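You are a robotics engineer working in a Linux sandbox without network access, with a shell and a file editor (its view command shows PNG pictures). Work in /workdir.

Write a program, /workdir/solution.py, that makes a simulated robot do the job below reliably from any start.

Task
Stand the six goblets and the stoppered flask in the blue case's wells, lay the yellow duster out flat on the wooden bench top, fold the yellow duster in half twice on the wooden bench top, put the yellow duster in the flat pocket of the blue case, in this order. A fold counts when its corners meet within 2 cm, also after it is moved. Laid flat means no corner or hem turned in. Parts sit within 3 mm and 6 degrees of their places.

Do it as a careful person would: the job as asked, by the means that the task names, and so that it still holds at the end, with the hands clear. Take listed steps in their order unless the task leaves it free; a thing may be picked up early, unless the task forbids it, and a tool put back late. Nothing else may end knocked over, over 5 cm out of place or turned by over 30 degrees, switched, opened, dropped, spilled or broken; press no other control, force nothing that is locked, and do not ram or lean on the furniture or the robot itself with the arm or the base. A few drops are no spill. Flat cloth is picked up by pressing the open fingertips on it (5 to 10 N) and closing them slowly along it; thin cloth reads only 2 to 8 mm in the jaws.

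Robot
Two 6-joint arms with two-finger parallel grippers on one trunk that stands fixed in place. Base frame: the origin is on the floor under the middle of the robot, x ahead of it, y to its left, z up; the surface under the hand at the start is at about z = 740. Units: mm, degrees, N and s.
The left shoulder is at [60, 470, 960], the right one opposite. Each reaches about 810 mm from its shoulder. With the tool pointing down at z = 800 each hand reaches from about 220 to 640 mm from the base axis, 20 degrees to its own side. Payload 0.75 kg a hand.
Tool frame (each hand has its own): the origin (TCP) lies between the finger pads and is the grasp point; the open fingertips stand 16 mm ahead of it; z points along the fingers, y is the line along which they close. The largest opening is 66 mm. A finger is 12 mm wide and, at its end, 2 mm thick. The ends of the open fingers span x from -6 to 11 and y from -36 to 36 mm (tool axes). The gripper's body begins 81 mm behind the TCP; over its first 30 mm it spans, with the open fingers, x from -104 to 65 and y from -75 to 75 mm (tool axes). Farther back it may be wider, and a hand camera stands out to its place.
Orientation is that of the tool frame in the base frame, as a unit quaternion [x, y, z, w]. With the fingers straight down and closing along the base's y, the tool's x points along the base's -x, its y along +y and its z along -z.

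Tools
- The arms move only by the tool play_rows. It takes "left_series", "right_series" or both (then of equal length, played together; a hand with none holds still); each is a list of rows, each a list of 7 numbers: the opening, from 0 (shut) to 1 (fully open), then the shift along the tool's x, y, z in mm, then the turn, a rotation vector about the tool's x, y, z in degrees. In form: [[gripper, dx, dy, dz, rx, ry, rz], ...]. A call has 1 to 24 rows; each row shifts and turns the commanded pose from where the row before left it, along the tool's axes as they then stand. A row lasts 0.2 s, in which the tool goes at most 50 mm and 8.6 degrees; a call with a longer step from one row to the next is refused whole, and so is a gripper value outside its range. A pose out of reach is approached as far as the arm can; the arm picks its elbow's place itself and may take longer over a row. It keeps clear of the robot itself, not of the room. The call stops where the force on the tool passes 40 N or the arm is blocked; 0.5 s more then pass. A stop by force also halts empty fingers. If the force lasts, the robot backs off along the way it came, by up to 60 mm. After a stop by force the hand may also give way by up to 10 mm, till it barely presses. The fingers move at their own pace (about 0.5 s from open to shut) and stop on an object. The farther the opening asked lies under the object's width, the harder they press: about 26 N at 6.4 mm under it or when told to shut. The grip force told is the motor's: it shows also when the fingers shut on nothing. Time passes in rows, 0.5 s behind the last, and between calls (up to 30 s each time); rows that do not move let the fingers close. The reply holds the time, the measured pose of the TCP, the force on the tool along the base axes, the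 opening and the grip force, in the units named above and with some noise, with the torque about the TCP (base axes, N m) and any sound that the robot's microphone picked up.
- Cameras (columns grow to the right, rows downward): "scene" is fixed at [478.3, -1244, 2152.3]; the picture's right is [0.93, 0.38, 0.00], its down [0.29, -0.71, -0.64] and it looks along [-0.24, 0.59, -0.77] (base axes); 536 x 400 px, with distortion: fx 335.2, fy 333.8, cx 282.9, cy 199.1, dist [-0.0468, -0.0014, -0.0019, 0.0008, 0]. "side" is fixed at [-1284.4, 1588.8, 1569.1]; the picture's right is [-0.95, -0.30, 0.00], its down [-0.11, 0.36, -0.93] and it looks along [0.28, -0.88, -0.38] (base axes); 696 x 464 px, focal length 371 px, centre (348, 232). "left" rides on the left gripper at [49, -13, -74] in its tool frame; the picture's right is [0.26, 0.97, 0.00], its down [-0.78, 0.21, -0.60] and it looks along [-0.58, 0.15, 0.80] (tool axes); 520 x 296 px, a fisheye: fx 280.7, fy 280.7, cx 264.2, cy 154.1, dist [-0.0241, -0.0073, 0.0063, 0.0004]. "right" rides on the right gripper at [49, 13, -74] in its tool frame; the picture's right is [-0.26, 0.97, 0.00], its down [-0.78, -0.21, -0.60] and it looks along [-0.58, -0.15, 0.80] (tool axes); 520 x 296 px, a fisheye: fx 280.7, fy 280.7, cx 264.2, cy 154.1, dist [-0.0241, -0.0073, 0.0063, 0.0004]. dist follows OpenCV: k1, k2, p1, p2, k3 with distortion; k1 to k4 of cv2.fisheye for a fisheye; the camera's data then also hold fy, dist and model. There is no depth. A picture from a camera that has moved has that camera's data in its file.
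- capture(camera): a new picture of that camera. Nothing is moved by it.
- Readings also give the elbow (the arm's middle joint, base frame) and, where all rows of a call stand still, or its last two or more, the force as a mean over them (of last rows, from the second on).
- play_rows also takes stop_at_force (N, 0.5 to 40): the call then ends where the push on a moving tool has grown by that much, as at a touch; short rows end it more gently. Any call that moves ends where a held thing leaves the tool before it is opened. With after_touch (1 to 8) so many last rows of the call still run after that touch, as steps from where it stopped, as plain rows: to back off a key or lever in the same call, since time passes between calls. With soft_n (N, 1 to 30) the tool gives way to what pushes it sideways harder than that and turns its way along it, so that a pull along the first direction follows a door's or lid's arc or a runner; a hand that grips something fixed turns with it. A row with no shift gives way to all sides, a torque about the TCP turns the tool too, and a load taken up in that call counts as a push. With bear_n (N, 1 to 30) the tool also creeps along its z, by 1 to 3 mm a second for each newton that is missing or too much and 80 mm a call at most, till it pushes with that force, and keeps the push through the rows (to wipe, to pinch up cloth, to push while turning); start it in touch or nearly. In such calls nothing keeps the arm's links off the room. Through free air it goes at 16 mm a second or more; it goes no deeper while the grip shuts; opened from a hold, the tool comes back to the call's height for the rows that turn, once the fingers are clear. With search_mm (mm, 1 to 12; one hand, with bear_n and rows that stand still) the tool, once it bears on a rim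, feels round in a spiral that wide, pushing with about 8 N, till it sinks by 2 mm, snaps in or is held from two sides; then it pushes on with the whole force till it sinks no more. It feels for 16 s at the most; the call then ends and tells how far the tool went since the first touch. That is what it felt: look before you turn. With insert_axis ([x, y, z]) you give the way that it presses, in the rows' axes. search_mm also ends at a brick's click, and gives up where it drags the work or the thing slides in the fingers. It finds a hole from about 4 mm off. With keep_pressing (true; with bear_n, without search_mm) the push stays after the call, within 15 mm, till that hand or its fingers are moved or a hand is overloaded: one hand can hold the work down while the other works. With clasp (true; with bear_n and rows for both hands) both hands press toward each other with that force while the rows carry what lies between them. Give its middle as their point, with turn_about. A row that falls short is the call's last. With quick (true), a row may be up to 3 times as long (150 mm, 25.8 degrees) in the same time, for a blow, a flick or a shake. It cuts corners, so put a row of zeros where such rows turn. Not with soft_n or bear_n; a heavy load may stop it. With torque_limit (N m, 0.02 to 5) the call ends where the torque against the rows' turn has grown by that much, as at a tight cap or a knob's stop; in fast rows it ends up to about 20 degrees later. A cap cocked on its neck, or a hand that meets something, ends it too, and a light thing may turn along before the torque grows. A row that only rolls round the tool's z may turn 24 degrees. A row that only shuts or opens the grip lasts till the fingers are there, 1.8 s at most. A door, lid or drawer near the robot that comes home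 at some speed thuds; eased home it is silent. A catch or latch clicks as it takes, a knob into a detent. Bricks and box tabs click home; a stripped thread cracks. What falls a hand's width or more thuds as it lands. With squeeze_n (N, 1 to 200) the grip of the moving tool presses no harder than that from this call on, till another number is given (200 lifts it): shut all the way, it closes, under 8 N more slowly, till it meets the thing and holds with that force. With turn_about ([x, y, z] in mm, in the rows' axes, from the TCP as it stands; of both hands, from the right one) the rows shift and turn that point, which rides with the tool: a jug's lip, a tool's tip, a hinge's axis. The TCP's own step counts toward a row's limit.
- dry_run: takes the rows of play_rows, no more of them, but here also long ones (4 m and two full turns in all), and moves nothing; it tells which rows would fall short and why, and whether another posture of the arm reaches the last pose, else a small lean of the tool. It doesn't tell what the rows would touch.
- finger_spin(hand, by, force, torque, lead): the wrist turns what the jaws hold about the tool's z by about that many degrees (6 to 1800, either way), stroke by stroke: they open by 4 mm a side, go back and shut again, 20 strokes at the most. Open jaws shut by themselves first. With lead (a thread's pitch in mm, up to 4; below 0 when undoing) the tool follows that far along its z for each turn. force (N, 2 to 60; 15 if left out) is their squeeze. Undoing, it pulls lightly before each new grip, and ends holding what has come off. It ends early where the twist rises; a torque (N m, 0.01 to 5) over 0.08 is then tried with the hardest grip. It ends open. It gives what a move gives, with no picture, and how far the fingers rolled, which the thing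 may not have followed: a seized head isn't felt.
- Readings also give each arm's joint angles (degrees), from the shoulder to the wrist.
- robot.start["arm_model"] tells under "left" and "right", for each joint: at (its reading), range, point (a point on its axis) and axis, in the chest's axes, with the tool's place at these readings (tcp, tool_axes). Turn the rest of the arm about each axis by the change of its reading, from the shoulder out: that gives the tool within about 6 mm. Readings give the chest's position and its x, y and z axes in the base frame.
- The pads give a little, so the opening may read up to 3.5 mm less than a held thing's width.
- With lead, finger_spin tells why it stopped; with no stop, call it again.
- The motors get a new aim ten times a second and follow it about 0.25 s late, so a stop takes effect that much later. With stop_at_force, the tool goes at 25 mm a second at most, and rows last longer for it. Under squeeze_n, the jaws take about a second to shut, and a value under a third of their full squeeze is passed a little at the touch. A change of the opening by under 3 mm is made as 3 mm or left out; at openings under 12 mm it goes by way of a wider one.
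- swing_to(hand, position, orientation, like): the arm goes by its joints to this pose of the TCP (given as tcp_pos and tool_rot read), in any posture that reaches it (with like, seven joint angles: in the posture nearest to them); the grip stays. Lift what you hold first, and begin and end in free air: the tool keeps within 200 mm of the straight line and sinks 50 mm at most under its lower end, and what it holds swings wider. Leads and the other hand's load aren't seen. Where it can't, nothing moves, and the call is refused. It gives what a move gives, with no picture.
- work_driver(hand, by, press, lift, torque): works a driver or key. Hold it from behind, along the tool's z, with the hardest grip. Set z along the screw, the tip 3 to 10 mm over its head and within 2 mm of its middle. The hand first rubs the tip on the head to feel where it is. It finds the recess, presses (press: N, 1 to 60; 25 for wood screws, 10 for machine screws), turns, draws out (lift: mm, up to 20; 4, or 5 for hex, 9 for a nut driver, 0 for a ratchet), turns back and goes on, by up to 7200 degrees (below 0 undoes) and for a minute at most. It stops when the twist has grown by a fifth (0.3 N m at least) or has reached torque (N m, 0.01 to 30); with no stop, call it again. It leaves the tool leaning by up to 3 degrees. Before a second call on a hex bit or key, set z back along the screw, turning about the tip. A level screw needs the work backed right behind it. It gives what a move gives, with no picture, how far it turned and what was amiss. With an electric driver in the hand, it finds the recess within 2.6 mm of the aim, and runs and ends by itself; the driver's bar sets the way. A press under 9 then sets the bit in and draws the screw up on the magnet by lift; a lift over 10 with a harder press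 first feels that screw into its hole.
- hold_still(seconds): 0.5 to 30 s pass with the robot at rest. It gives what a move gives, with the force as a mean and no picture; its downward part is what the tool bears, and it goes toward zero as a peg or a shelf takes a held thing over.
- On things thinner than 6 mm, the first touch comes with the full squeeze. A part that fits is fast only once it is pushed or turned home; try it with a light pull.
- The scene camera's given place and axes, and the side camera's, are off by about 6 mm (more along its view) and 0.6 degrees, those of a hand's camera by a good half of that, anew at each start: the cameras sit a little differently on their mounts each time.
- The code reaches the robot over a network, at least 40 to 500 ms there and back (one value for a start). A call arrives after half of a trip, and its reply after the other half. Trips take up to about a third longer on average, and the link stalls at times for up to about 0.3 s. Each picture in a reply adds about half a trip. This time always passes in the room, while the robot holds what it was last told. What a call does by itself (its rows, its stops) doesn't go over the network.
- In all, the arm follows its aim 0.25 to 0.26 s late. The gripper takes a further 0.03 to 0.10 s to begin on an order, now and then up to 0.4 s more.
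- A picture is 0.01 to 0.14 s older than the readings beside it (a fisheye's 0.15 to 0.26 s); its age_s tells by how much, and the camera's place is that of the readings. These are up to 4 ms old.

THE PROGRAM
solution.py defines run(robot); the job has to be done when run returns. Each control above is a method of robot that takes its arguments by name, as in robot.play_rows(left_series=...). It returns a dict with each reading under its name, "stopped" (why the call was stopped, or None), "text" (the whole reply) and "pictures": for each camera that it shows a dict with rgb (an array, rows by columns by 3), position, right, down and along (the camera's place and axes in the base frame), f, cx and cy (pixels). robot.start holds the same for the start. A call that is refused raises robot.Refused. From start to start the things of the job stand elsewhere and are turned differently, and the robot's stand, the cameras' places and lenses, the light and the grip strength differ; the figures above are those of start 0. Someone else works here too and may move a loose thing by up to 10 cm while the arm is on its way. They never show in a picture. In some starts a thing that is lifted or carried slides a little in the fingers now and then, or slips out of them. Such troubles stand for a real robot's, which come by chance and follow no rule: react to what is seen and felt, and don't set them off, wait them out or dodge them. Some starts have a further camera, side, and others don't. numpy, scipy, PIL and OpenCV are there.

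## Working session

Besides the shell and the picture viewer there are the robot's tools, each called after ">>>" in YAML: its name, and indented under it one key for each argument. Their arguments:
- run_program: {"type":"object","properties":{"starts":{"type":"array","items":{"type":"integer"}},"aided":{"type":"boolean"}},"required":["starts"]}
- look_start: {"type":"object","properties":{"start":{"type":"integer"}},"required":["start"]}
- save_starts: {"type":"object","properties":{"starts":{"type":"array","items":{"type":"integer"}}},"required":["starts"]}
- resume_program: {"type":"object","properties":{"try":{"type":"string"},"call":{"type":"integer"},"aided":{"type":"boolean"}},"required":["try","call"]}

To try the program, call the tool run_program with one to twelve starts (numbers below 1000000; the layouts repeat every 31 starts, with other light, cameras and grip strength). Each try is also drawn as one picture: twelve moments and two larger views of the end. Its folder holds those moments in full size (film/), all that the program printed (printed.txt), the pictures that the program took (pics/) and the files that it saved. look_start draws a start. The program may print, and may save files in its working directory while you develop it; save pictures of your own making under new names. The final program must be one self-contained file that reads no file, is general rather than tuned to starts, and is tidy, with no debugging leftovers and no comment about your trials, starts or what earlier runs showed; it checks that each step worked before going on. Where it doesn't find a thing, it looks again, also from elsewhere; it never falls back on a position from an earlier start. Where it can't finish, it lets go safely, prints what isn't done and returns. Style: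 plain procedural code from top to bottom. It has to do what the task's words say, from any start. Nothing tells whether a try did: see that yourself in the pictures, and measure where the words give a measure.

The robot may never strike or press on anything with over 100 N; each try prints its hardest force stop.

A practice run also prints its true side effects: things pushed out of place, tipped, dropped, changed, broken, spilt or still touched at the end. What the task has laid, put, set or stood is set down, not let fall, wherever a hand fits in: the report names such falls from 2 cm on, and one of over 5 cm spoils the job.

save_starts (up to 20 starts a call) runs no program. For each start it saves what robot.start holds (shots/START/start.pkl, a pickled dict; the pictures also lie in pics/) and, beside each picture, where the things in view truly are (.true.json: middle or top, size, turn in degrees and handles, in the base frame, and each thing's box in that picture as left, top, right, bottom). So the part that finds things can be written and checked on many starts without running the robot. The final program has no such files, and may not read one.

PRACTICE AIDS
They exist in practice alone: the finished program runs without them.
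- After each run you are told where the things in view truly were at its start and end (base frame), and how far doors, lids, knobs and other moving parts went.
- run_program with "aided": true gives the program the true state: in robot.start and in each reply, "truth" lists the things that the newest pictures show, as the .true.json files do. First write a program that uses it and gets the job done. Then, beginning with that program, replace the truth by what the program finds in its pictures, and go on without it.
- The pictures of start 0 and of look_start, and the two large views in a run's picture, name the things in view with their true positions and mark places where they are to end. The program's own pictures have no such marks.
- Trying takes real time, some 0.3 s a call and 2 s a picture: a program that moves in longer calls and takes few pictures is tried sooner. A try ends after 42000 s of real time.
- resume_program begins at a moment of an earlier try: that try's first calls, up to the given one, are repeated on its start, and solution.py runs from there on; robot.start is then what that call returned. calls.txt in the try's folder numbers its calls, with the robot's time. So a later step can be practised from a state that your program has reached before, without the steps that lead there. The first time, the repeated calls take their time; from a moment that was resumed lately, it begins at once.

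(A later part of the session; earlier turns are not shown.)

>>> run_program:
  starts: [66,69,72,75,76,78,79,80,81,82,84,91]
  aided: true

```text
start 66: the program ran to its end; ended at 2133 s after 1059 calls; force stops 0; side effects: none; picture: runs/094_start66/film.png
truly, at the start (base frame, mm): small goblet middle [295.0, -262.0, 782.0], turned -166.0 degrees; small goblet middle [303.0, -333.0, 782.0], turned -4.0 degrees; small goblet middle [498.0, -204.0, 782.0], turned -86.0 degrees; small goblet middle [410.0, -313.0, 782.0], turned 13.0 degrees; small goblet middle [443.0, -256.0, 782.0], turned 39.0 degrees; small goblet middle [549.0, -399.0, 756.0], turned -2.0 degrees; engraved flask middle [587.0, -225.0, 805.0], turned 38.0 degrees; flask stopper middle [487.0, -391.0, 751.0], turned 5.0 degrees; yellow duster middle [582.0, 328.0, 755.0], its own corners [[500.0, 244.0, 751.0], [493.0, 325.0, 741.0], [648.0, 372.0, 741.0], [619.0, 241.0, 741.0]], 29% lying open; wooden bench top top [630.0, 60.0, 740.0], turned 90.0 degrees; flat pocket of the blue case top [385.0, -67.0, 756.0], turned 90.0 degrees; goblet set board middle [445.0, -160.0, 753.0], turned -90.0 degrees; blue presentation case middle [445.0, -67.0, 767.0], turned -90.0 degrees
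truly, at the end (base frame, mm): small goblet middle [500.0, -97.0, 798.0], turned -142.0 degrees; small goblet middle [557.0, -145.0, 798.0], turned -3.0 degrees; small goblet middle [501.0, 0.0, 798.0], turned -86.0 degrees; small goblet middle [501.0, -48.0, 798.0], turned 48.0 degrees; small goblet middle [559.0, 0.0, 798.0], turned 147.0 degrees; small goblet middle [500.0, -144.0, 798.0], turned -166.0 degrees; engraved flask middle [559.0, -72.0, 821.0], turned 49.0 degrees; flask stopper middle [559.0, -73.0, 882.0], turned -120.0 degrees; yellow duster middle [382.0, -73.0, 764.0], its own corners [[441.0, -10.0, 758.0], [435.0, -8.0, 765.0], [448.0, -10.0, 765.0], [445.0, -9.0, 764.0]], 23% lying open; wooden bench top top [630.0, 60.0, 740.0], turned 90.0 degrees; flat pocket of the blue case top [380.0, -71.0, 756.0], turned 90.0 degrees; goblet set board middle [445.0, -160.0, 753.0], turned -90.0 degrees
The duster is begun again: the corners do not meet after the second fold.
The job is done.

start 69: the program ran to its end; ended at 1139 s after 493 calls; force stops 0; side effects: none; picture: runs/094_start69/film.png
truly, at the start (base frame, mm): small goblet middle [320.0, -225.0, 782.0], turned -90.0 degrees; small goblet middle [300.0, -315.0, 782.0], turned 123.0 degrees; small goblet middle [395.0, -257.0, 782.0], turned 174.0 degrees; small goblet middle [390.0, -310.0, 782.0], turned -90.0 degrees; small goblet middle [377.0, -401.0, 756.0], turned -178.0 degrees; small goblet middle [478.0, -341.0, 782.0], turned -76.0 degrees; engraved flask middle [555.0, -225.0, 805.0], turned -90.0 degrees; flask stopper middle [514.0, -292.0, 771.0], turned -81.0 degrees; yellow duster middle [554.0, 333.0, 758.0], its own corners [[448.0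, 322.0, 741.0], [501.0, 378.0, 746.0], [657.0, 340.0, 741.0], [588.0, 249.0, 741.0]], 26% lying open; wooden bench top top [630.0, 60.0, 740.0], turned 90.0 degrees; flat pocket of the blue case top [384.0, -67.0, 756.0], turned 90.0 degrees; goblet set board middle [445.0, -160.0, 753.0], turned -90.0 degrees; blue presentation case middle [445.0, -67.0, 767.0], turned -90.0 degrees
truly, at the end (base frame, mm): small goblet middle [503.0, -92.0, 798.0], turned -127.0 degrees; small goblet middle [503.0, -44.0, 798.0], turned 88.0 degrees; small goblet middle [562.0, 4.0, 798.0], turned -66.0 degrees; small goblet middle [313.0, -265.0, 782.0], turned -143.0 degrees; small goblet middle [560.0, -140.0, 798.0], turned -35.0 degrees; small goblet middle [503.0, 4.0, 798.0], turned -93.0 degrees; engraved flask middle [561.0, -68.0, 821.0], turned -77.0 degrees; flask stopper middle [562.0, -68.0, 883.0], turned -40.0 degrees; yellow duster middle [554.0, 333.0, 758.0], its own corners [[448.0, 322.0, 741.0], [501.0, 378.0, 746.0], [657.0, 340.0, 741.0], [588.0, 249.0, 741.0]], 26% lying open; wooden bench top top [630.0, 60.0, 740.0], turned 90.0 degrees; flat pocket of the blue case top [382.0, -68.0, 756.0], turned 90.0 degrees; goblet set board middle [445.0, -160.0, 753.0], turned -90.0 degrees
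Stopped, because not all of the goblets, the flask and its stopper could be found and reached. Not done: the goblets and the stoppered flask are not all in their wells; the duster is not folded and in the pocket.

start 72: the program ran to its end; ended at 2300 s after 1117 calls; force stops 0; side effects: duster is still touched; picture: runs/094_start72/film.png
truly, at the start (base frame, mm): small goblet middle [320.0, -225.0, 782.0], turned -90.0 degrees; small goblet middle [447.0, -221.0, 782.0], turned 29.0 degrees; small goblet middle [394.0, -347.0, 782.0], turned 39.0 degrees; small goblet middle [350.0, -282.0, 782.0], turned -166.0 degrees; small goblet middle [458.0, -311.0, 782.0], turned 89.0 degrees; small goblet middle [585.0, -356.0, 782.0], turned 30.0 degrees; engraved flask middle [550.0, -210.0, 805.0], turned 12.0 degrees; flask stopper middle [343.0, -353.0, 771.0], turned 18.0 degrees; yellow duster middle [537.0, 264.0, 760.0], its own corners [[469.0, 244.0, 741.0], [479.0, 316.0, 743.0], [641.0, 262.0, 741.0], [564.0, 185.0, 741.0]], 22% lying open; wooden bench top top [630.0, 60.0, 740.0], turned 90.0 degrees; flat pocket of the blue case top [385.0, -67.0, 756.0], turned 90.0 degrees; goblet set board middle [445.0, -160.0, 753.0], turned -90.0 degrees; blue presentation case middle [445.0, -67.0, 767.0], turned -90.0 degrees
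truly, at the end (base frame, mm): small goblet middle [501.0, -94.0, 798.0], turned -90.0 degrees; small goblet middle [559.0, 1.0, 798.0], turned -32.0 degrees; small goblet middle [558.0, -142.0, 798.0], turned 63.0 degrees; small goblet middle [500.0, -142.0, 798.0], turned -118.0 degrees; small goblet middle [501.0, -45.0, 798.0], turned 125.0 degrees; small goblet middle [502.0, 2.0, 798.0], turned 65.0 degrees; engraved flask middle [559.0, -70.0, 821.0], turned 23.0 degrees; flask stopper middle [559.0, -70.0, 884.0], turned -42.0 degrees; yellow duster middle [437.0, 232.0, 849.0], its own corners [[440.0, 372.0, 785.0], [444.0, 105.0, 781.0], [435.0, 86.0, 800.0], [427.0, 358.0, 789.0]], 11% lying open; wooden bench top top [630.0, 60.0, 740.0], turned 90.0 degrees; blue presentation case middle [441.0, -69.0, 767.0], turned -90.0 degrees; goblet set board middle [445.0, -160.0, 753.0], turned -90.0 degrees
truly, parts that move: brown carton front bottom flap turns from 90 (shut) to 0 (open) degrees: 0 at the start, 0 to 0 on the way, 0 at the end; brown carton left bottom flap turns from 90 (shut) to 0 (open) degrees: 0 at the start, 0 to 0 on the way, 0 at the end; brown carton left wall turns from 90 (shut) to 0 (open) degrees: 2 at the start, 2 to 2 on the way, 2 at the end
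The duster is begun again: the corners do not meet after the second fold.
The duster is begun again: it keeps hanging doubled.
k")
                      ^^^^^^^^^^^^^^^^^^^^^^^^^^^^^^
SystemError: dev clock

start 75: the program ran to its end; ended at 1159 s after 491 calls; force stops 0; side effects: none; picture: runs/094_start75/film.png
truly, at the start (base frame, mm): small goblet middle [320.0, -275.0, 782.0], turned -90.0 degrees; small goblet middle [332.0, -334.0, 782.0], turned 93.0 degrees; small goblet middle [374.0, -265.0, 782.0], turned 100.0 degrees; small goblet middle [420.0, -341.0, 782.0], turned -163.0 degrees; small goblet middle [504.0, -295.0, 782.0], turned 19.0 degrees; small goblet middle [504.0, -361.0, 782.0], turned 125.0 degrees; engraved flask middle [586.0, -266.0, 805.0], turned 74.0 degrees; flask stopper middle [386.0, -401.0, 771.0], turned -123.0 degrees; yellow duster middle [555.0, 273.0, 757.0], its own corners [[448.0, 268.0, 741.0], [501.0, 313.0, 769.0], [649.0, 287.0, 741.0], [554.0, 189.0, 741.0]], 25% lying open; wooden bench top top [630.0, 10.0, 740.0], turned 90.0 degrees; flat pocket of the blue case top [385.0, -117.0, 756.0], turned 90.0 degrees; goblet set board middle [445.0, -210.0, 753.0], turned -90.0 degrees; blue presentation case middle [445.0, -117.0, 767.0], turned -90.0 degrees
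truly, at the end (base frame, mm): small goblet middle [502.0, -146.0, 798.0], turned -78.0 degrees; small goblet middle [501.0, -193.0, 798.0], turned 153.0 degrees; small goblet middle [502.0, -97.0, 798.0], turned 125.0 degrees; small goblet middle [559.0, -194.0, 798.0], turned -152.0 degrees; small goblet middle [559.0, -49.0, 798.0], turned -5.0 degrees; small goblet middle [502.0, -49.0, 798.0], turned 161.0 degrees; engraved flask middle [559.0, -122.0, 821.0], turned 86.0 degrees; flask stopper middle [559.0, -122.0, 883.0], turned -158.0 degrees; yellow duster middle [380.0, -115.0, 760.0], its own corners [[448.0, -54.0, 758.0], [441.0, -57.0, 767.0], [454.0, -55.0, 762.0], [451.0, -54.0, 761.0]], 26% lying open; wooden bench top top [630.0, 10.0, 740.0], turned 90.0 degrees; flat pocket of the blue case top [381.0, -121.0, 756.0], turned 90.0 degrees; goblet set board middle [445.0, -210.0, 753.0], turned -90.0 degrees; blue presentation case middle [441.0, -121.0, 767.0], turned -90.0 degrees
The job is done.

start 76: the program ran to its end; ended at 1023 s after 467 calls; force stops 0; side effects: none; picture: runs/094_start76/film.png
truly, at the start (base frame, mm): small goblet middle [320.0, -225.0, 782.0], turned -90.0 degrees; small goblet middle [308.0, -347.0, 782.0], turned -51.0 degrees; small goblet middle [453.0, -279.0, 782.0], turned -154.0 degrees; small goblet middle [379.0, -278.0, 782.0], turned 48.0 degrees; small goblet middle [460.0, -225.0, 782.0], turned -90.0 degrees; small goblet middle [492.0, -338.0, 782.0], turned 10.0 degrees; engraved flask middle [555.0, -225.0, 805.0], turned -90.0 degrees; flask stopper middle [620.0, -396.0, 751.0], turned -135.0 degrees; yellow duster middle [581.0, 344.0, 757.0], its own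 corners [[504.0, 335.0, 741.0], [515.0, 412.0, 741.0], [668.0, 326.0, 741.0], [557.0, 255.0, 741.0]], 27% lying open; wooden bench top top [630.0, 60.0, 740.0], turned 90.0 degrees; flat pocket of the blue case top [384.0, -67.0, 756.0], turned 90.0 degrees; goblet set board middle [445.0, -160.0, 753.0], turned -90.0 degrees; blue presentation case middle [445.0, -67.0, 767.0], turned -90.0 degrees
truly, at the end (base frame, mm): small goblet middle [561.0, -141.0, 798.0], turned -103.0 degrees; small goblet middle [503.0, -141.0, 798.0], turned -75.0 degrees; small goblet middle [504.0, 2.0, 798.0], turned -95.0 degrees; small goblet middle [504.0, -93.0, 798.0], turned 72.0 degrees; small goblet middle [563.0, 3.0, 798.0], turned -139.0 degrees; small goblet middle [504.0, -45.0, 798.0], turned 46.0 degrees; engraved flask middle [562.0, -70.0, 821.0], turned -76.0 degrees; flask stopper middle [647.0, -220.0, 751.0], turned 115.0 degrees; yellow duster middle [581.0, 344.0, 757.0], its own corners [[504.0, 335.0, 741.0], [515.0, 412.0, 741.0], [668.0, 326.0, 741.0], [557.0, 255.0, 741.0]], 27% lying open; wooden bench top top [630.0, 60.0, 740.0], turned 90.0 degrees; flat pocket of the blue case top [383.0, -69.0, 756.0], turned 90.0 degrees; goblet set board middle [445.0, -160.0, 753.0], turned -90.0 degrees
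Stopped, because not all of the goblets, the flask and its stopper could be found and reached. Not done: the goblets and the stoppered flask are not all in their wells; the duster is not folded and in the pocket.

start 78: the program ran to its end; ended at 1258 s after 461 calls; force stops 0; side effects: none; picture: runs/094_start78/film.png
truly, at the start (base frame, mm): small goblet middle [444.0, -322.0, 782.0], turned 34.0 degrees; small goblet middle [391.0, -229.0, 782.0], turned -171.0 degrees; small goblet middle [375.0, -328.0, 782.0], turned 80.0 degrees; small goblet middle [320.0, -256.0, 782.0], turned -79.0 degrees; small goblet middle [518.0, -271.0, 782.0], turned 134.0 degrees; small goblet middle [511.0, -342.0, 782.0], turned -73.0 degrees; engraved flask middle [589.0, -266.0, 805.0], turned 70.0 degrees; flask stopper middle [574.0, -347.0, 771.0], turned -56.0 degrees; yellow duster middle [492.0, 280.0, 758.0], its own corners [[404.0, 207.0, 741.0], [416.0, 283.0, 751.0], [588.0, 340.0, 741.0], [541.0, 210.0, 741.0]], 26% lying open; wooden bench top top [630.0, 60.0, 740.0], turned 90.0 degrees; flat pocket of the blue case top [385.0, -67.0, 756.0], turned 90.0 degrees; goblet set board middle [445.0, -160.0, 753.0], turned -90.0 degrees; blue presentation case middle [445.0, -67.0, 767.0], turned -90.0 degrees
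truly, at the end (base frame, mm): small goblet middle [561.0, -139.0, 798.0], turned 46.0 degrees; small goblet middle [504.0, -43.0, 798.0], turned -148.0 degrees; small goblet middle [549.0, -238.0, 782.0], turned 73.0 degrees; small goblet middle [503.0, -91.0, 798.0], turned -43.0 degrees; small goblet middle [562.0, 5.0, 798.0], turned -130.0 degrees; small goblet middle [503.0, 4.0, 798.0], turned -3.0 degrees; engraved flask middle [593.0, -193.0, 786.0], turned 57.0 degrees; flask stopper middle [574.0, -347.0, 771.0], turned -56.0 degrees; yellow duster middle [492.0, 280.0, 758.0], its own corners [[404.0, 207.0, 741.0], [416.0, 283.0, 751.0], [588.0, 340.0, 741.0], [541.0, 210.0, 741.0]], 26% lying open; wooden bench top top [630.0, 60.0, 740.0], turned 90.0 degrees; flat pocket of the blue case top [383.0, -68.0, 756.0], turned 90.0 degrees; goblet set board middle [445.0, -160.0, 753.0], turned -90.0 degrees
Stopped, because not all of the goblets, the flask and its stopper could be found and reached. Not done: the goblets and the stoppered flask are not all in their wells; the duster is not folded and in the pocket.

start 79: the program ran to its end; ended at 2303 s after 1178 calls; force stops 0; side effects: duster is still touched; picture: runs/094_start79/film.png
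truly, at the start (base frame, mm): small goblet middle [320.0, -225.0, 782.0], turned -90.0 degrees; small goblet middle [311.0, -358.0, 782.0], turned 180.0 degrees; small goblet middle [404.0, -243.0, 782.0], turned 144.0 degrees; small goblet middle [371.0, -340.0, 782.0], turned -104.0 degrees; small goblet middle [487.0, -251.0, 782.0], turned 25.0 degrees; small goblet middle [484.0, -310.0, 782.0], turned -179.0 degrees; engraved flask middle [554.0, -250.0, 805.0], turned 174.0 degrees; flask stopper middle [531.0, -328.0, 771.0], turned 126.0 degrees; yellow duster middle [562.0, 282.0, 757.0], its own corners [[493.0, 233.0, 741.0], [484.0, 312.0, 741.0], [657.0, 304.0, 741.0], [585.0, 189.0, 741.0]], 29% lying open; wooden bench top top [630.0, 60.0, 740.0], turned 90.0 degrees; flat pocket of the blue case top [385.0, -67.0, 756.0], turned 90.0 degrees; blue presentation case middle [445.0, -67.0, 767.0], turned -90.0 degrees
truly, at the end (base frame, mm): small goblet middle [503.0, -140.0, 798.0], turned -128.0 degrees; small goblet middle [561.0, -140.0, 798.0], turned 144.0 degrees; small goblet middle [504.0, -44.0, 798.0], turned 168.0 degrees; small goblet middle [504.0, -93.0, 798.0], turned -72.0 degrees; small goblet middle [562.0, 3.0, 798.0], turned 122.0 degrees; small goblet middle [504.0, 4.0, 798.0], turned 169.0 degrees; engraved flask middle [561.0, -69.0, 821.0], turned -174.0 degrees; flask stopper middle [561.0, -70.0, 884.0], turned 114.0 degrees; yellow duster middle [509.0, 214.0, 742.0], its own corners [[396.0, 367.0, 741.0], [356.0, 101.0, 741.0], [619.0, 60.0, 741.0], [659.0, 327.0, 741.0]], 97% lying open; wooden bench top top [630.0, 60.0, 740.0], turned 90.0 degrees; flat pocket of the blue case top [383.0, -68.0, 756.0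], turned 90.0 degrees; blue presentation case middle [443.0, -68.0, 767.0], turned -90.0 degrees; goblet set board middle [445.0, -160.0, 753.0], turned -90.0 degrees; goblet set leaflet middle [758.0, -180.0, 873.0], turned -88.0 degrees
The duster is begun again: no two neighbouring corners were found.
The duster is begun again: a pinch missed.
The duster is begun again: its halves came out unequal.
The duster is begun again: a pinch missed.
k")
                      ^^^^^^^^^^^^^^^^^^^^^^^^^^^^^^
SystemError: dev clock

start 80: the program ran to its end; ended at 1365 s after 645 calls; force stops 0; side effects: none; picture: runs/094_start80/film.png
truly, at the start (base frame, mm): small goblet middle [298.0, -248.0, 782.0], turned 56.0 degrees; small goblet middle [307.0, -323.0, 782.0], turned -78.0 degrees; small goblet middle [387.0, -240.0, 782.0], turned -15.0 degrees; small goblet middle [444.0, -321.0, 782.0], turned 135.0 degrees; small goblet middle [489.0, -226.0, 782.0], turned -157.0 degrees; small goblet middle [505.0, -344.0, 782.0], turned 81.0 degrees; engraved flask middle [555.0, -225.0, 805.0], turned -90.0 degrees; flask stopper middle [393.0, -291.0, 771.0], turned 175.0 degrees; yellow duster middle [559.0, 330.0, 756.0], its own corners [[503.0, 268.0, 741.0], [489.0, 330.0, 764.0], [647.0, 434.0, 744.0], [627.0, 276.0, 741.0]], 27% lying open; wooden bench top top [630.0, 60.0, 740.0], turned 90.0 degrees; flat pocket of the blue case top [385.0, -67.0, 756.0], turned 90.0 degrees; goblet set board middle [445.0, -160.0, 753.0], turned -90.0 degrees; blue presentation case middle [445.0, -67.0, 767.0], turned -90.0 degrees
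truly, at the end (base frame, mm): small goblet middle [501.0, -94.0, 798.0], turned 80.0 degrees; small goblet middle [501.0, -142.0, 798.0], turned -113.0 degrees; small goblet middle [500.0, 2.0, 798.0], turned -52.0 degrees; small goblet middle [558.0, -142.0, 798.0], turned 147.0 degrees; small goblet middle [559.0, 2.0, 798.0], turned -97.0 degrees; small goblet middle [501.0, -45.0, 798.0], turned 129.0 degrees; engraved flask middle [559.0, -71.0, 821.0], turned -77.0 degrees; flask stopper middle [559.0, -71.0, 882.0], turned 127.0 degrees; yellow duster middle [373.0, -66.0, 762.0], its own corners [[434.0, 0.0, 760.0], [441.0, -22.0, 764.0], [453.0, -16.0, 762.0], [441.0, -7.0, 769.0]], 26% lying open; wooden bench top top [630.0, 60.0, 740.0], turned 90.0 degrees; flat pocket of the blue case top [380.0, -70.0, 756.0], turned 90.0 degrees; goblet set board middle [445.0, -160.0, 753.0], turned -90.0 degrees
The job is done.

start 81: the program ran to its end; ended at 2308 s after 1268 calls; force stops 0; side effects: duster is still touched; picture: runs/094_start81/film.png
truly, at the start (base frame, mm): small goblet middle [320.0, -275.0, 782.0], turned -90.0 degrees; small goblet middle [320.0, -360.0, 782.0], turned -90.0 degrees; small goblet middle [384.0, -306.0, 782.0], turned -37.0 degrees; small goblet middle [390.0, -360.0, 782.0], turned -90.0 degrees; small goblet middle [460.0, -275.0, 782.0], turned -90.0 degrees; small goblet middle [484.0, -383.0, 782.0], turned -72.0 degrees; engraved flask middle [555.0, -275.0, 805.0], turned -90.0 degrees; flask stopper middle [562.0, -405.0, 771.0], turned 35.0 degrees; yellow duster middle [553.0, 290.0, 758.0], its own corners [[478.0, 210.0, 741.0], [478.0, 306.0, 748.0], [636.0, 355.0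, 741.0], [568.0, 200.0, 741.0]], 28% lying open; wooden bench top top [630.0, 10.0, 740.0], turned 90.0 degrees; flat pocket of the blue case top [384.0, -117.0, 756.0], turned 90.0 degrees; goblet set board middle [445.0, -210.0, 753.0], turned -90.0 degrees; blue presentation case middle [445.0, -117.0, 767.0], turned -90.0 degrees
truly, at the end (base frame, mm): small goblet middle [502.0, -191.0, 798.0], turned -42.0 degrees; small goblet middle [503.0, -95.0, 798.0], turned -42.0 degrees; small goblet middle [503.0, -143.0, 798.0], turned 11.0 degrees; small goblet middle [560.0, -191.0, 798.0], turned -114.0 degrees; small goblet middle [561.0, -47.0, 798.0], turned -116.0 degrees; small goblet middle [503.0, -47.0, 798.0], turned -36.0 degrees; engraved flask middle [560.0, -120.0, 821.0], turned -78.0 degrees; flask stopper middle [560.0, -119.0, 884.0], turned 7.0 degrees; yellow duster middle [279.0, 220.0, 722.0], its own corners [[432.0, 136.0, 742.0], [360.0, 368.0, 741.0], [216.0, 310.0, 610.0], [227.0, 80.0, 693.0]], 62% lying open; wooden bench top top [630.0, 10.0, 740.0], turned 90.0 degrees; flat pocket of the blue case top [381.0, -119.0, 756.0], turned 90.0 degrees; goblet set board middle [445.0, -210.0, 753.0], turned -90.0 degrees; blue presentation case middle [442.0, -119.0, 767.0], turned -90.0 degrees
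The duster is begun again: the corners do not meet after the first fold.
The duster is begun again: the corners do not meet after the first fold.
k")
                      ^^^^^^^^^^^^^^^^^^^^^^^^^^^^^^
SystemError: dev clock

start 82: the program ran to its end; ended at 1853 s after 877 calls; force stops 0; side effects: none; picture: runs/094_start82/film.png
truly, at the start (base frame, mm): small goblet middle [324.0, -252.0, 782.0], turned 72.0 degrees; small goblet middle [294.0, -340.0, 782.0], turned 106.0 degrees; small goblet middle [414.0, -278.0, 782.0], turned -66.0 degrees; small goblet middle [513.0, -285.0, 782.0], turned -3.0 degrees; small goblet middle [460.0, -225.0, 782.0], turned -90.0 degrees; small goblet middle [387.0, -400.0, 756.0], turned 1.0 degrees; engraved flask middle [555.0, -225.0, 805.0], turned -90.0 degrees; flask stopper middle [506.0, -353.0, 771.0], turned -101.0 degrees; yellow duster middle [505.0, 269.0, 759.0], its own corners [[437.0, 207.0, 741.0], [421.0, 284.0, 757.0], [589.0, 306.0, 742.0], [516.0, 193.0, 741.0]], 24% lying open; wooden bench top top [630.0, 60.0, 740.0], turned 90.0 degrees; flat pocket of the blue case top [384.0, -67.0, 756.0], turned 90.0 degrees; goblet set board middle [445.0, -160.0, 753.0], turned -90.0 degrees; blue presentation case middle [445.0, -67.0, 767.0], turned -90.0 degrees; goblet set leaflet middle [783.0, -167.0, 873.0], turned -86.0 degrees
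truly, at the end (base frame, mm): small goblet middle [502.0, -141.0, 798.0], turned 120.0 degrees; small goblet middle [560.0, -141.0, 798.0], turned 114.0 degrees; small goblet middle [501.0, -45.0, 798.0], turned -66.0 degrees; small goblet middle [502.0, 3.0, 798.0], turned -15.0 degrees; small goblet middle [560.0, 3.0, 798.0], turned -126.0 degrees; small goblet middle [502.0, -93.0, 798.0], turned 151.0 degrees; engraved flask middle [560.0, -69.0, 821.0], turned -77.0 degrees; flask stopper middle [561.0, -69.0, 883.0], turned -41.0 degrees; yellow duster middle [386.0, -68.0, 764.0], its own corners [[453.0, -8.0, 760.0], [446.0, -6.0, 760.0], [447.0, -5.0, 762.0], [447.0, -1.0, 761.0]], 25% lying open; wooden bench top top [630.0, 60.0, 740.0], turned 90.0 degrees; flat pocket of the blue case top [381.0, -69.0, 756.0], turned 90.0 degrees; goblet set board middle [445.0, -160.0, 753.0], turned -90.0 degrees
The duster is begun again: its halves came out unequal.
The duster is begun again: its halves came out unequal.
The duster is begun again: its halves came out unequal.
The duster is begun again: its halves came out unequal.
The duster is begun again: its halves came out unequal.
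The job is done.

start 84: the program ran to its end; ended at 1198 s after 674 calls; force stops 0; side effects: none; picture: runs/094_start84/film.png
truly, at the start (base frame, mm): small goblet middle [320.0, -275.0, 782.0], turned -90.0 degrees; small goblet middle [355.0, -349.0, 782.0], turned -94.0 degrees; small goblet middle [428.0, -297.0, 782.0], turned 174.0 degrees; small goblet middle [543.0, -328.0, 782.0], turned -130.0 degrees; small goblet middle [584.0, -267.0, 782.0], turned -166.0 degrees; small goblet middle [465.0, -380.0, 782.0], turned -97.0 degrees; engraved flask middle [525.0, -264.0, 805.0], turned -180.0 degrees; flask stopper middle [524.0, -396.0, 771.0], turned -174.0 degrees; yellow duster middle [566.0, 228.0, 757.0], its own corners [[506.0, 159.0, 741.0], [489.0, 231.0, 760.0], [641.0, 290.0, 741.0], [592.0, 130.0, 747.0]], 31% lying open; wooden bench top top [630.0, 10.0, 740.0], turned 90.0 degrees; flat pocket of the blue case top [385.0, -117.0, 756.0], turned 90.0 degrees; goblet set board middle [445.0, -210.0, 753.0], turned -90.0 degrees; blue presentation case middle [445.0, -117.0, 767.0], turned -90.0 degrees
truly, at the end (base frame, mm): small goblet middle [500.0, -192.0, 798.0], turned -40.0 degrees; small goblet middle [500.0, -144.0, 798.0], turned -52.0 degrees; small goblet middle [500.0, -48.0, 798.0], turned -175.0 degrees; small goblet middle [558.0, -48.0, 798.0], turned -156.0 degrees; small goblet middle [558.0, -191.0, 798.0], turned -166.0 degrees; small goblet middle [500.0, -96.0, 798.0], turned -48.0 degrees; engraved flask middle [558.0, -120.0, 821.0], turned -166.0 degrees; flask stopper middle [558.0, -120.0, 882.0], turned -155.0 degrees; yellow duster middle [391.0, -117.0, 765.0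], its own corners [[451.0, -51.0, 758.0], [449.0, -54.0, 757.0], [444.0, -51.0, 763.0], [449.0, -52.0, 762.0]], 22% lying open; wooden bench top top [630.0, 10.0, 740.0], turned 90.0 degrees; flat pocket of the blue case top [380.0, -120.0, 756.0], turned 90.0 degrees; goblet set board middle [445.0, -210.0, 753.0], turned -90.0 degrees; blue presentation case middle [440.0, -120.0, 767.0], turned -90.0 degrees
The job is done.

start 91: the program ran to its end; ended at 2302 s after 1092 calls; force stops 0; side effects: none; picture: runs/094_start91/film.png
truly, at the start (base frame, mm): small goblet middle [444.0, -371.0, 782.0], turned -146.0 degrees; small goblet middle [320.0, -360.0, 782.0], turned -90.0 degrees; small goblet middle [390.0, -275.0, 782.0], turned -90.0 degrees; small goblet middle [390.0, -360.0, 782.0], turned -90.0 degrees; small goblet middle [464.0, -313.0, 782.0], turned -161.0 degrees; small goblet middle [538.0, -408.0, 782.0], turned -102.0 degrees; engraved flask middle [555.0, -275.0, 805.0], turned -90.0 degrees; flask stopper middle [337.0, -308.0, 771.0], turned 47.0 degrees; yellow duster middle [576.0, 250.0, 758.0], its own corners [[505.0, 234.0, 741.0], [520.0, 301.0, 759.0], [687.0, 251.0, 741.0], [605.0, 169.0, 741.0]], 24% lying open; wooden bench top top [630.0, 10.0, 740.0], turned 90.0 degrees; flat pocket of the blue case top [384.0, -117.0, 756.0], turned 90.0 degrees; goblet set board middle [445.0, -210.0, 753.0], turned -90.0 degrees; blue presentation case middle [445.0, -117.0, 767.0], turned -90.0 degrees; goblet set leaflet middle [768.0, -192.0, 873.0], turned -90.0 degrees
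truly, at the end (base frame, mm): small goblet middle [504.0, -47.0, 798.0], turned -110.0 degrees; small goblet middle [504.0, -191.0, 798.0], turned -102.0 degrees; small goblet middle [504.0, -95.0, 798.0], turned -66.0 degrees; small goblet middle [504.0, -143.0, 798.0], turned -42.0 degrees; small goblet middle [562.0, -47.0, 798.0], turned -133.0 degrees; small goblet middle [562.0, -191.0, 798.0], turned -79.0 degrees; engraved flask middle [562.0, -120.0, 821.0], turned -77.0 degrees; yellow duster middle [425.0, 241.0, 742.0], its own corners [[379.0, 428.0, 741.0], [264.0, 189.0, 741.0], [468.0, 54.0, 741.0], [607.0, 290.0, 741.0]], 98% lying open; wooden bench top top [630.0, 10.0, 740.0], turned 90.0 degrees; flat pocket of the blue case top [383.0, -119.0, 756.0], turned 90.0 degrees; goblet set board middle [445.0, -210.0, 753.0], turned -90.0 degrees; blue presentation case middle [443.0, -119.0, 767.0], turned -90.0 degrees
The duster is begun again: it keeps hanging doubled.
The duster is begun again: no two neighbouring corners were found.
The duster is begun again: a pinch missed.
k")
                      ^^^^^^^^^^^^^^^^^^^^^^^^^^^^^^
SystemError: dev clock
```

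```bash
cd /workdir; grep -h "real time" runs/094*/log.txt | tr '\n' ' '; cat lq.sh; ./lq.sh 094_start69 | cut -c1-200 | tail -60
```

```text
[1059 2133s] real time 5796 MB 221 cpu 115 [493 1138s] real time 1877 MB 159 cpu 416 [1117 2300s] real time 7104 MB 223 cpu 100 [491 1158s] real time 2659 MB 217 cpu 89 [467 1023s] real time 1531 MB 165 cpu 289 [461 1257s] real time 2203 MB 168 cpu 684 [1178 2303s] real time 6809 MB 226 cpu 184 [645 1364s] real time 3970 MB 213 cpu 76 [1267 2308s] real time 7743 MB 222 cpu 119 [877 1852s] real time 4959 MB 224 cpu 106 [674 1198s] real time 3721 MB 210 cpu 62 [1092 2301s] real time 7355 MB 220 cpu 116 #!/bin/bash
# lq.sh RUN : terse log of the set phase
grep -v "place \|goblet \[.*\] \[\|flask \[\|travel at\|\] case [0-9]\|resting\|stray\|\] *at \[\| side \|plan -inf\|MARK" /workdir/runs/$1/log.txt | sed 's/array//g; s/  */ /g; s/\[ /[/g; s/\. /  /g; s/\.\]/]/g; s/\.,/,/g; s/  */ /g' | cut -c1-${2:-130}
[26 38s] view 10 left fits 309 off [0.1 1.1 -0.5 -0.2 -0.1 -0.1]
[36 65s] plan 18.5 ['goblet', (([394, -261, 806]), -72, 35), (([567, 3, 822]), 48, 35)]
[39 72s] take goblet [0.9 -2.4 0.2 0.4 0 -0 ] 0.86
[41 76s] shut 31.8 [0.7 0.8 -0.3 0.1 -0.2 -0.3]
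[43 82s] held [-0.9 -0.4 -0.3 -0.2 1 -0 ] 0.88
[45 84s] held [0.4 0.2 -0.1 0.1 0.1 0 ] 0.84
[46 88s] down [-0.3 -0.7 0.7] [-15.6 -14.9 3.9] 31.8
[57 114s] plan 19.7 ['goblet', (([477, -342, 805]), 60, 25), (([509, 4, 821]), 48, 25)]
[60 121s] take goblet [-0.6 0.8 0.3 -0.1 0.2 -0 ] 0.82
[62 125s] shut 31.8 [1.5 1.4 0.3 -0.2 -0.1 0.2]
[64 130s] held [1.5 2.1 -0.4 -0.1 -0.7 -0 ] 0.76
[66 132s] held [0.5 0.5 -0.4 -0.2 -0.1 -0 ] 0.85
[67 136s] down [1.1 -0.1 -1.1] [-14.5 -16.3 3 ] 32.2
[78 162s] plan 20.5 ['goblet', (([389, -308, 805]), 72, 15), (([508, -44, 821]), 60, 15)]
[81 170s] take goblet [0.1 0.1 -0.2 -0.1 -0.1 -0 ] 0.66
[84 176s] shut 31.8 [-0.6 0.5 -0.3 0.2 -0 0.2]
[85 179s] stopped: stopped in row 6 (right hand): the held thing left the tool; the commanded pose is now the measured one
[115 245s] plan 19.7 ['goblet', (([298, -312, 805]), -264, 15), (([508, -44, 821]), 60, 15)]
[118 254s] take goblet [-1 0 -0.1 -0.1 0.1 -0 ] 0.84
[120 258s] shut 31.8 [0 -0 -0.2 0.1 -0 -0.2]
[123 266s] held [0.7 0.6 0.2 0.5 -1.5 -0 ] 0.78
[125 268s] held [0.1 -0.5 0.1 -0.4 -0.2 -0 ] 0.77
[126 272s] down [0.1 0.4 -0.6] [-15.7 -14 3 ] 31.8
[155 332s] plan 16.6 ['goblet', (([374, -430, 758]), -87, 39), (([560, -142, 826]), -24, 50)]
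[158 342s] take goblet [1.8 2.2 1.5 1.8 0 -1.9] 0.49
[161 347s] shut 31.8 [-1.1 -0.6 -0.6 0.2 0.1 0 ]
[164 355s] slid? 0.25 [-5 3 -1 6 7 1] 0.38
[164 355s] held [0 0 0 0 0 0] 0.25
[166 359s] slid? 0.48 [-1 1 -1 0 -1 0] 0.51
[166 359s] held [-0.2 0.7 -0.9 0.4 -0.6 0 ] 0.48
[167 366s] down [-1.5 1.2 0.7] [-7.1 -6.8 4.3] 31.8
[178 387s] plan 12.9 ['goblet', (([318, -223, 804]), -264, 5), (([505, -93, 820]), 60, 5)]
[181 397s] take goblet [-0.2 0.3 0 -0 -0 0 ] 1.0
[184 403s] shut 31.8 [-0 -1 0.5 -0.1 -0.1 0.2]
[187 410s] held [0.3 -0.2 0.5 -0 -1.2 -0 ] 0.55
[189 412s] held [0 0.2 -0 0.2 0 0 ] 0.81
[190 416s] down [1.2 0.7 -0.5] [-14.7 -13.2 2.7] 31.8
[228 497s] plan 22.5 ['flask', (([556, -228, 859]), 24, 25), (([563, -72, 875]), 36, 25)]
[234 506s] shut 21.5 [-0.6 -0.8 -1.7 -0.2 0 0 ]
[236 511s] held [1.3 -0.2 0.2 0 -2.3 -0 ] 0.66
[238 512s] held [-1 0 0.1 0.2 0.5 0 ] 0.75
[239 516s] down [0.1 0.4 1.3] [-10.6 -9.6 5.3] 21.1
[259 556s] plan 12.5 ['stopper', (([512, -295, 784]), -12, 20), (([562, -72, 895]), 36, 20)]
[262 562s] take stopper [0.9 0.3 -0.1 -0 0 0 ] 0.61
[264 566s] shut 20.7 [-0.4 0.2 0.3 0.1 -0 0.1]
[266 570s] held [-1.1 0 0.4 -0.5 0.7 0 ] 0.93
[268 572s] held [0.2 0.6 0.4 1.4 -1.3 0 ] 0.82
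[269 575s] down [-0 0.3 3.5] [-6.5 -4.7 9.6] 20.4
[270 576s] press [-0.4 -0.2 1.6 0 -0.1 0 ] F [-3.1 -2.8 12.7] 20.4
[271 578s] press [-0.7 -0.7 0.6 -0.1 0.2 0.1] F [-8.4 -7.2 13.1] 20.4
[272 579s] press [-0.5 -0.7 0.5 -0.1 0.4 0.1] F [-11.7 -9.6 16.2] 20.4
[273 581s] press [-0.3 -0.5 0.3 0 0.3 0.1] F [1 0.9 23.1] 20.4
[274 582s] press [-0.3 -0.6 0.1 0 0.3 0.1] F [1.4 0.9 26.4] 20.4
[275 584s] press [-0.5 -0.4 -0.4 0 0.3 -0.1] F [13.6 11.5 33.3] 20.7
[295 614s] PLUG [0.3 0.3 0.1] 0.79 [0.79, 0.68] 5 [([562.0, -68.0, 883.0], 1)]
[404 904s] plan 7.8 ['goblet', (([356, -244, 779]), 26, 34), (([503, -150, 823]), -264, 90)]
[407 909s] take goblet [0.6 2.8 -0.9 -1.3 -2.5 -8.7] 0.27
[488 1132s] STOPPED not all of the goblets, the flask and its stopper could be found and reached
[493 1138s] END open 0.26 top 794.0 corners [[455.0, 320.0, 741.0], [509.0, 375.0, 746.0], [664.0, 335.0, 741.0], [594.0, 245.0, 7
[493 1138s] real time 1877 MB 159 cpu 416
```

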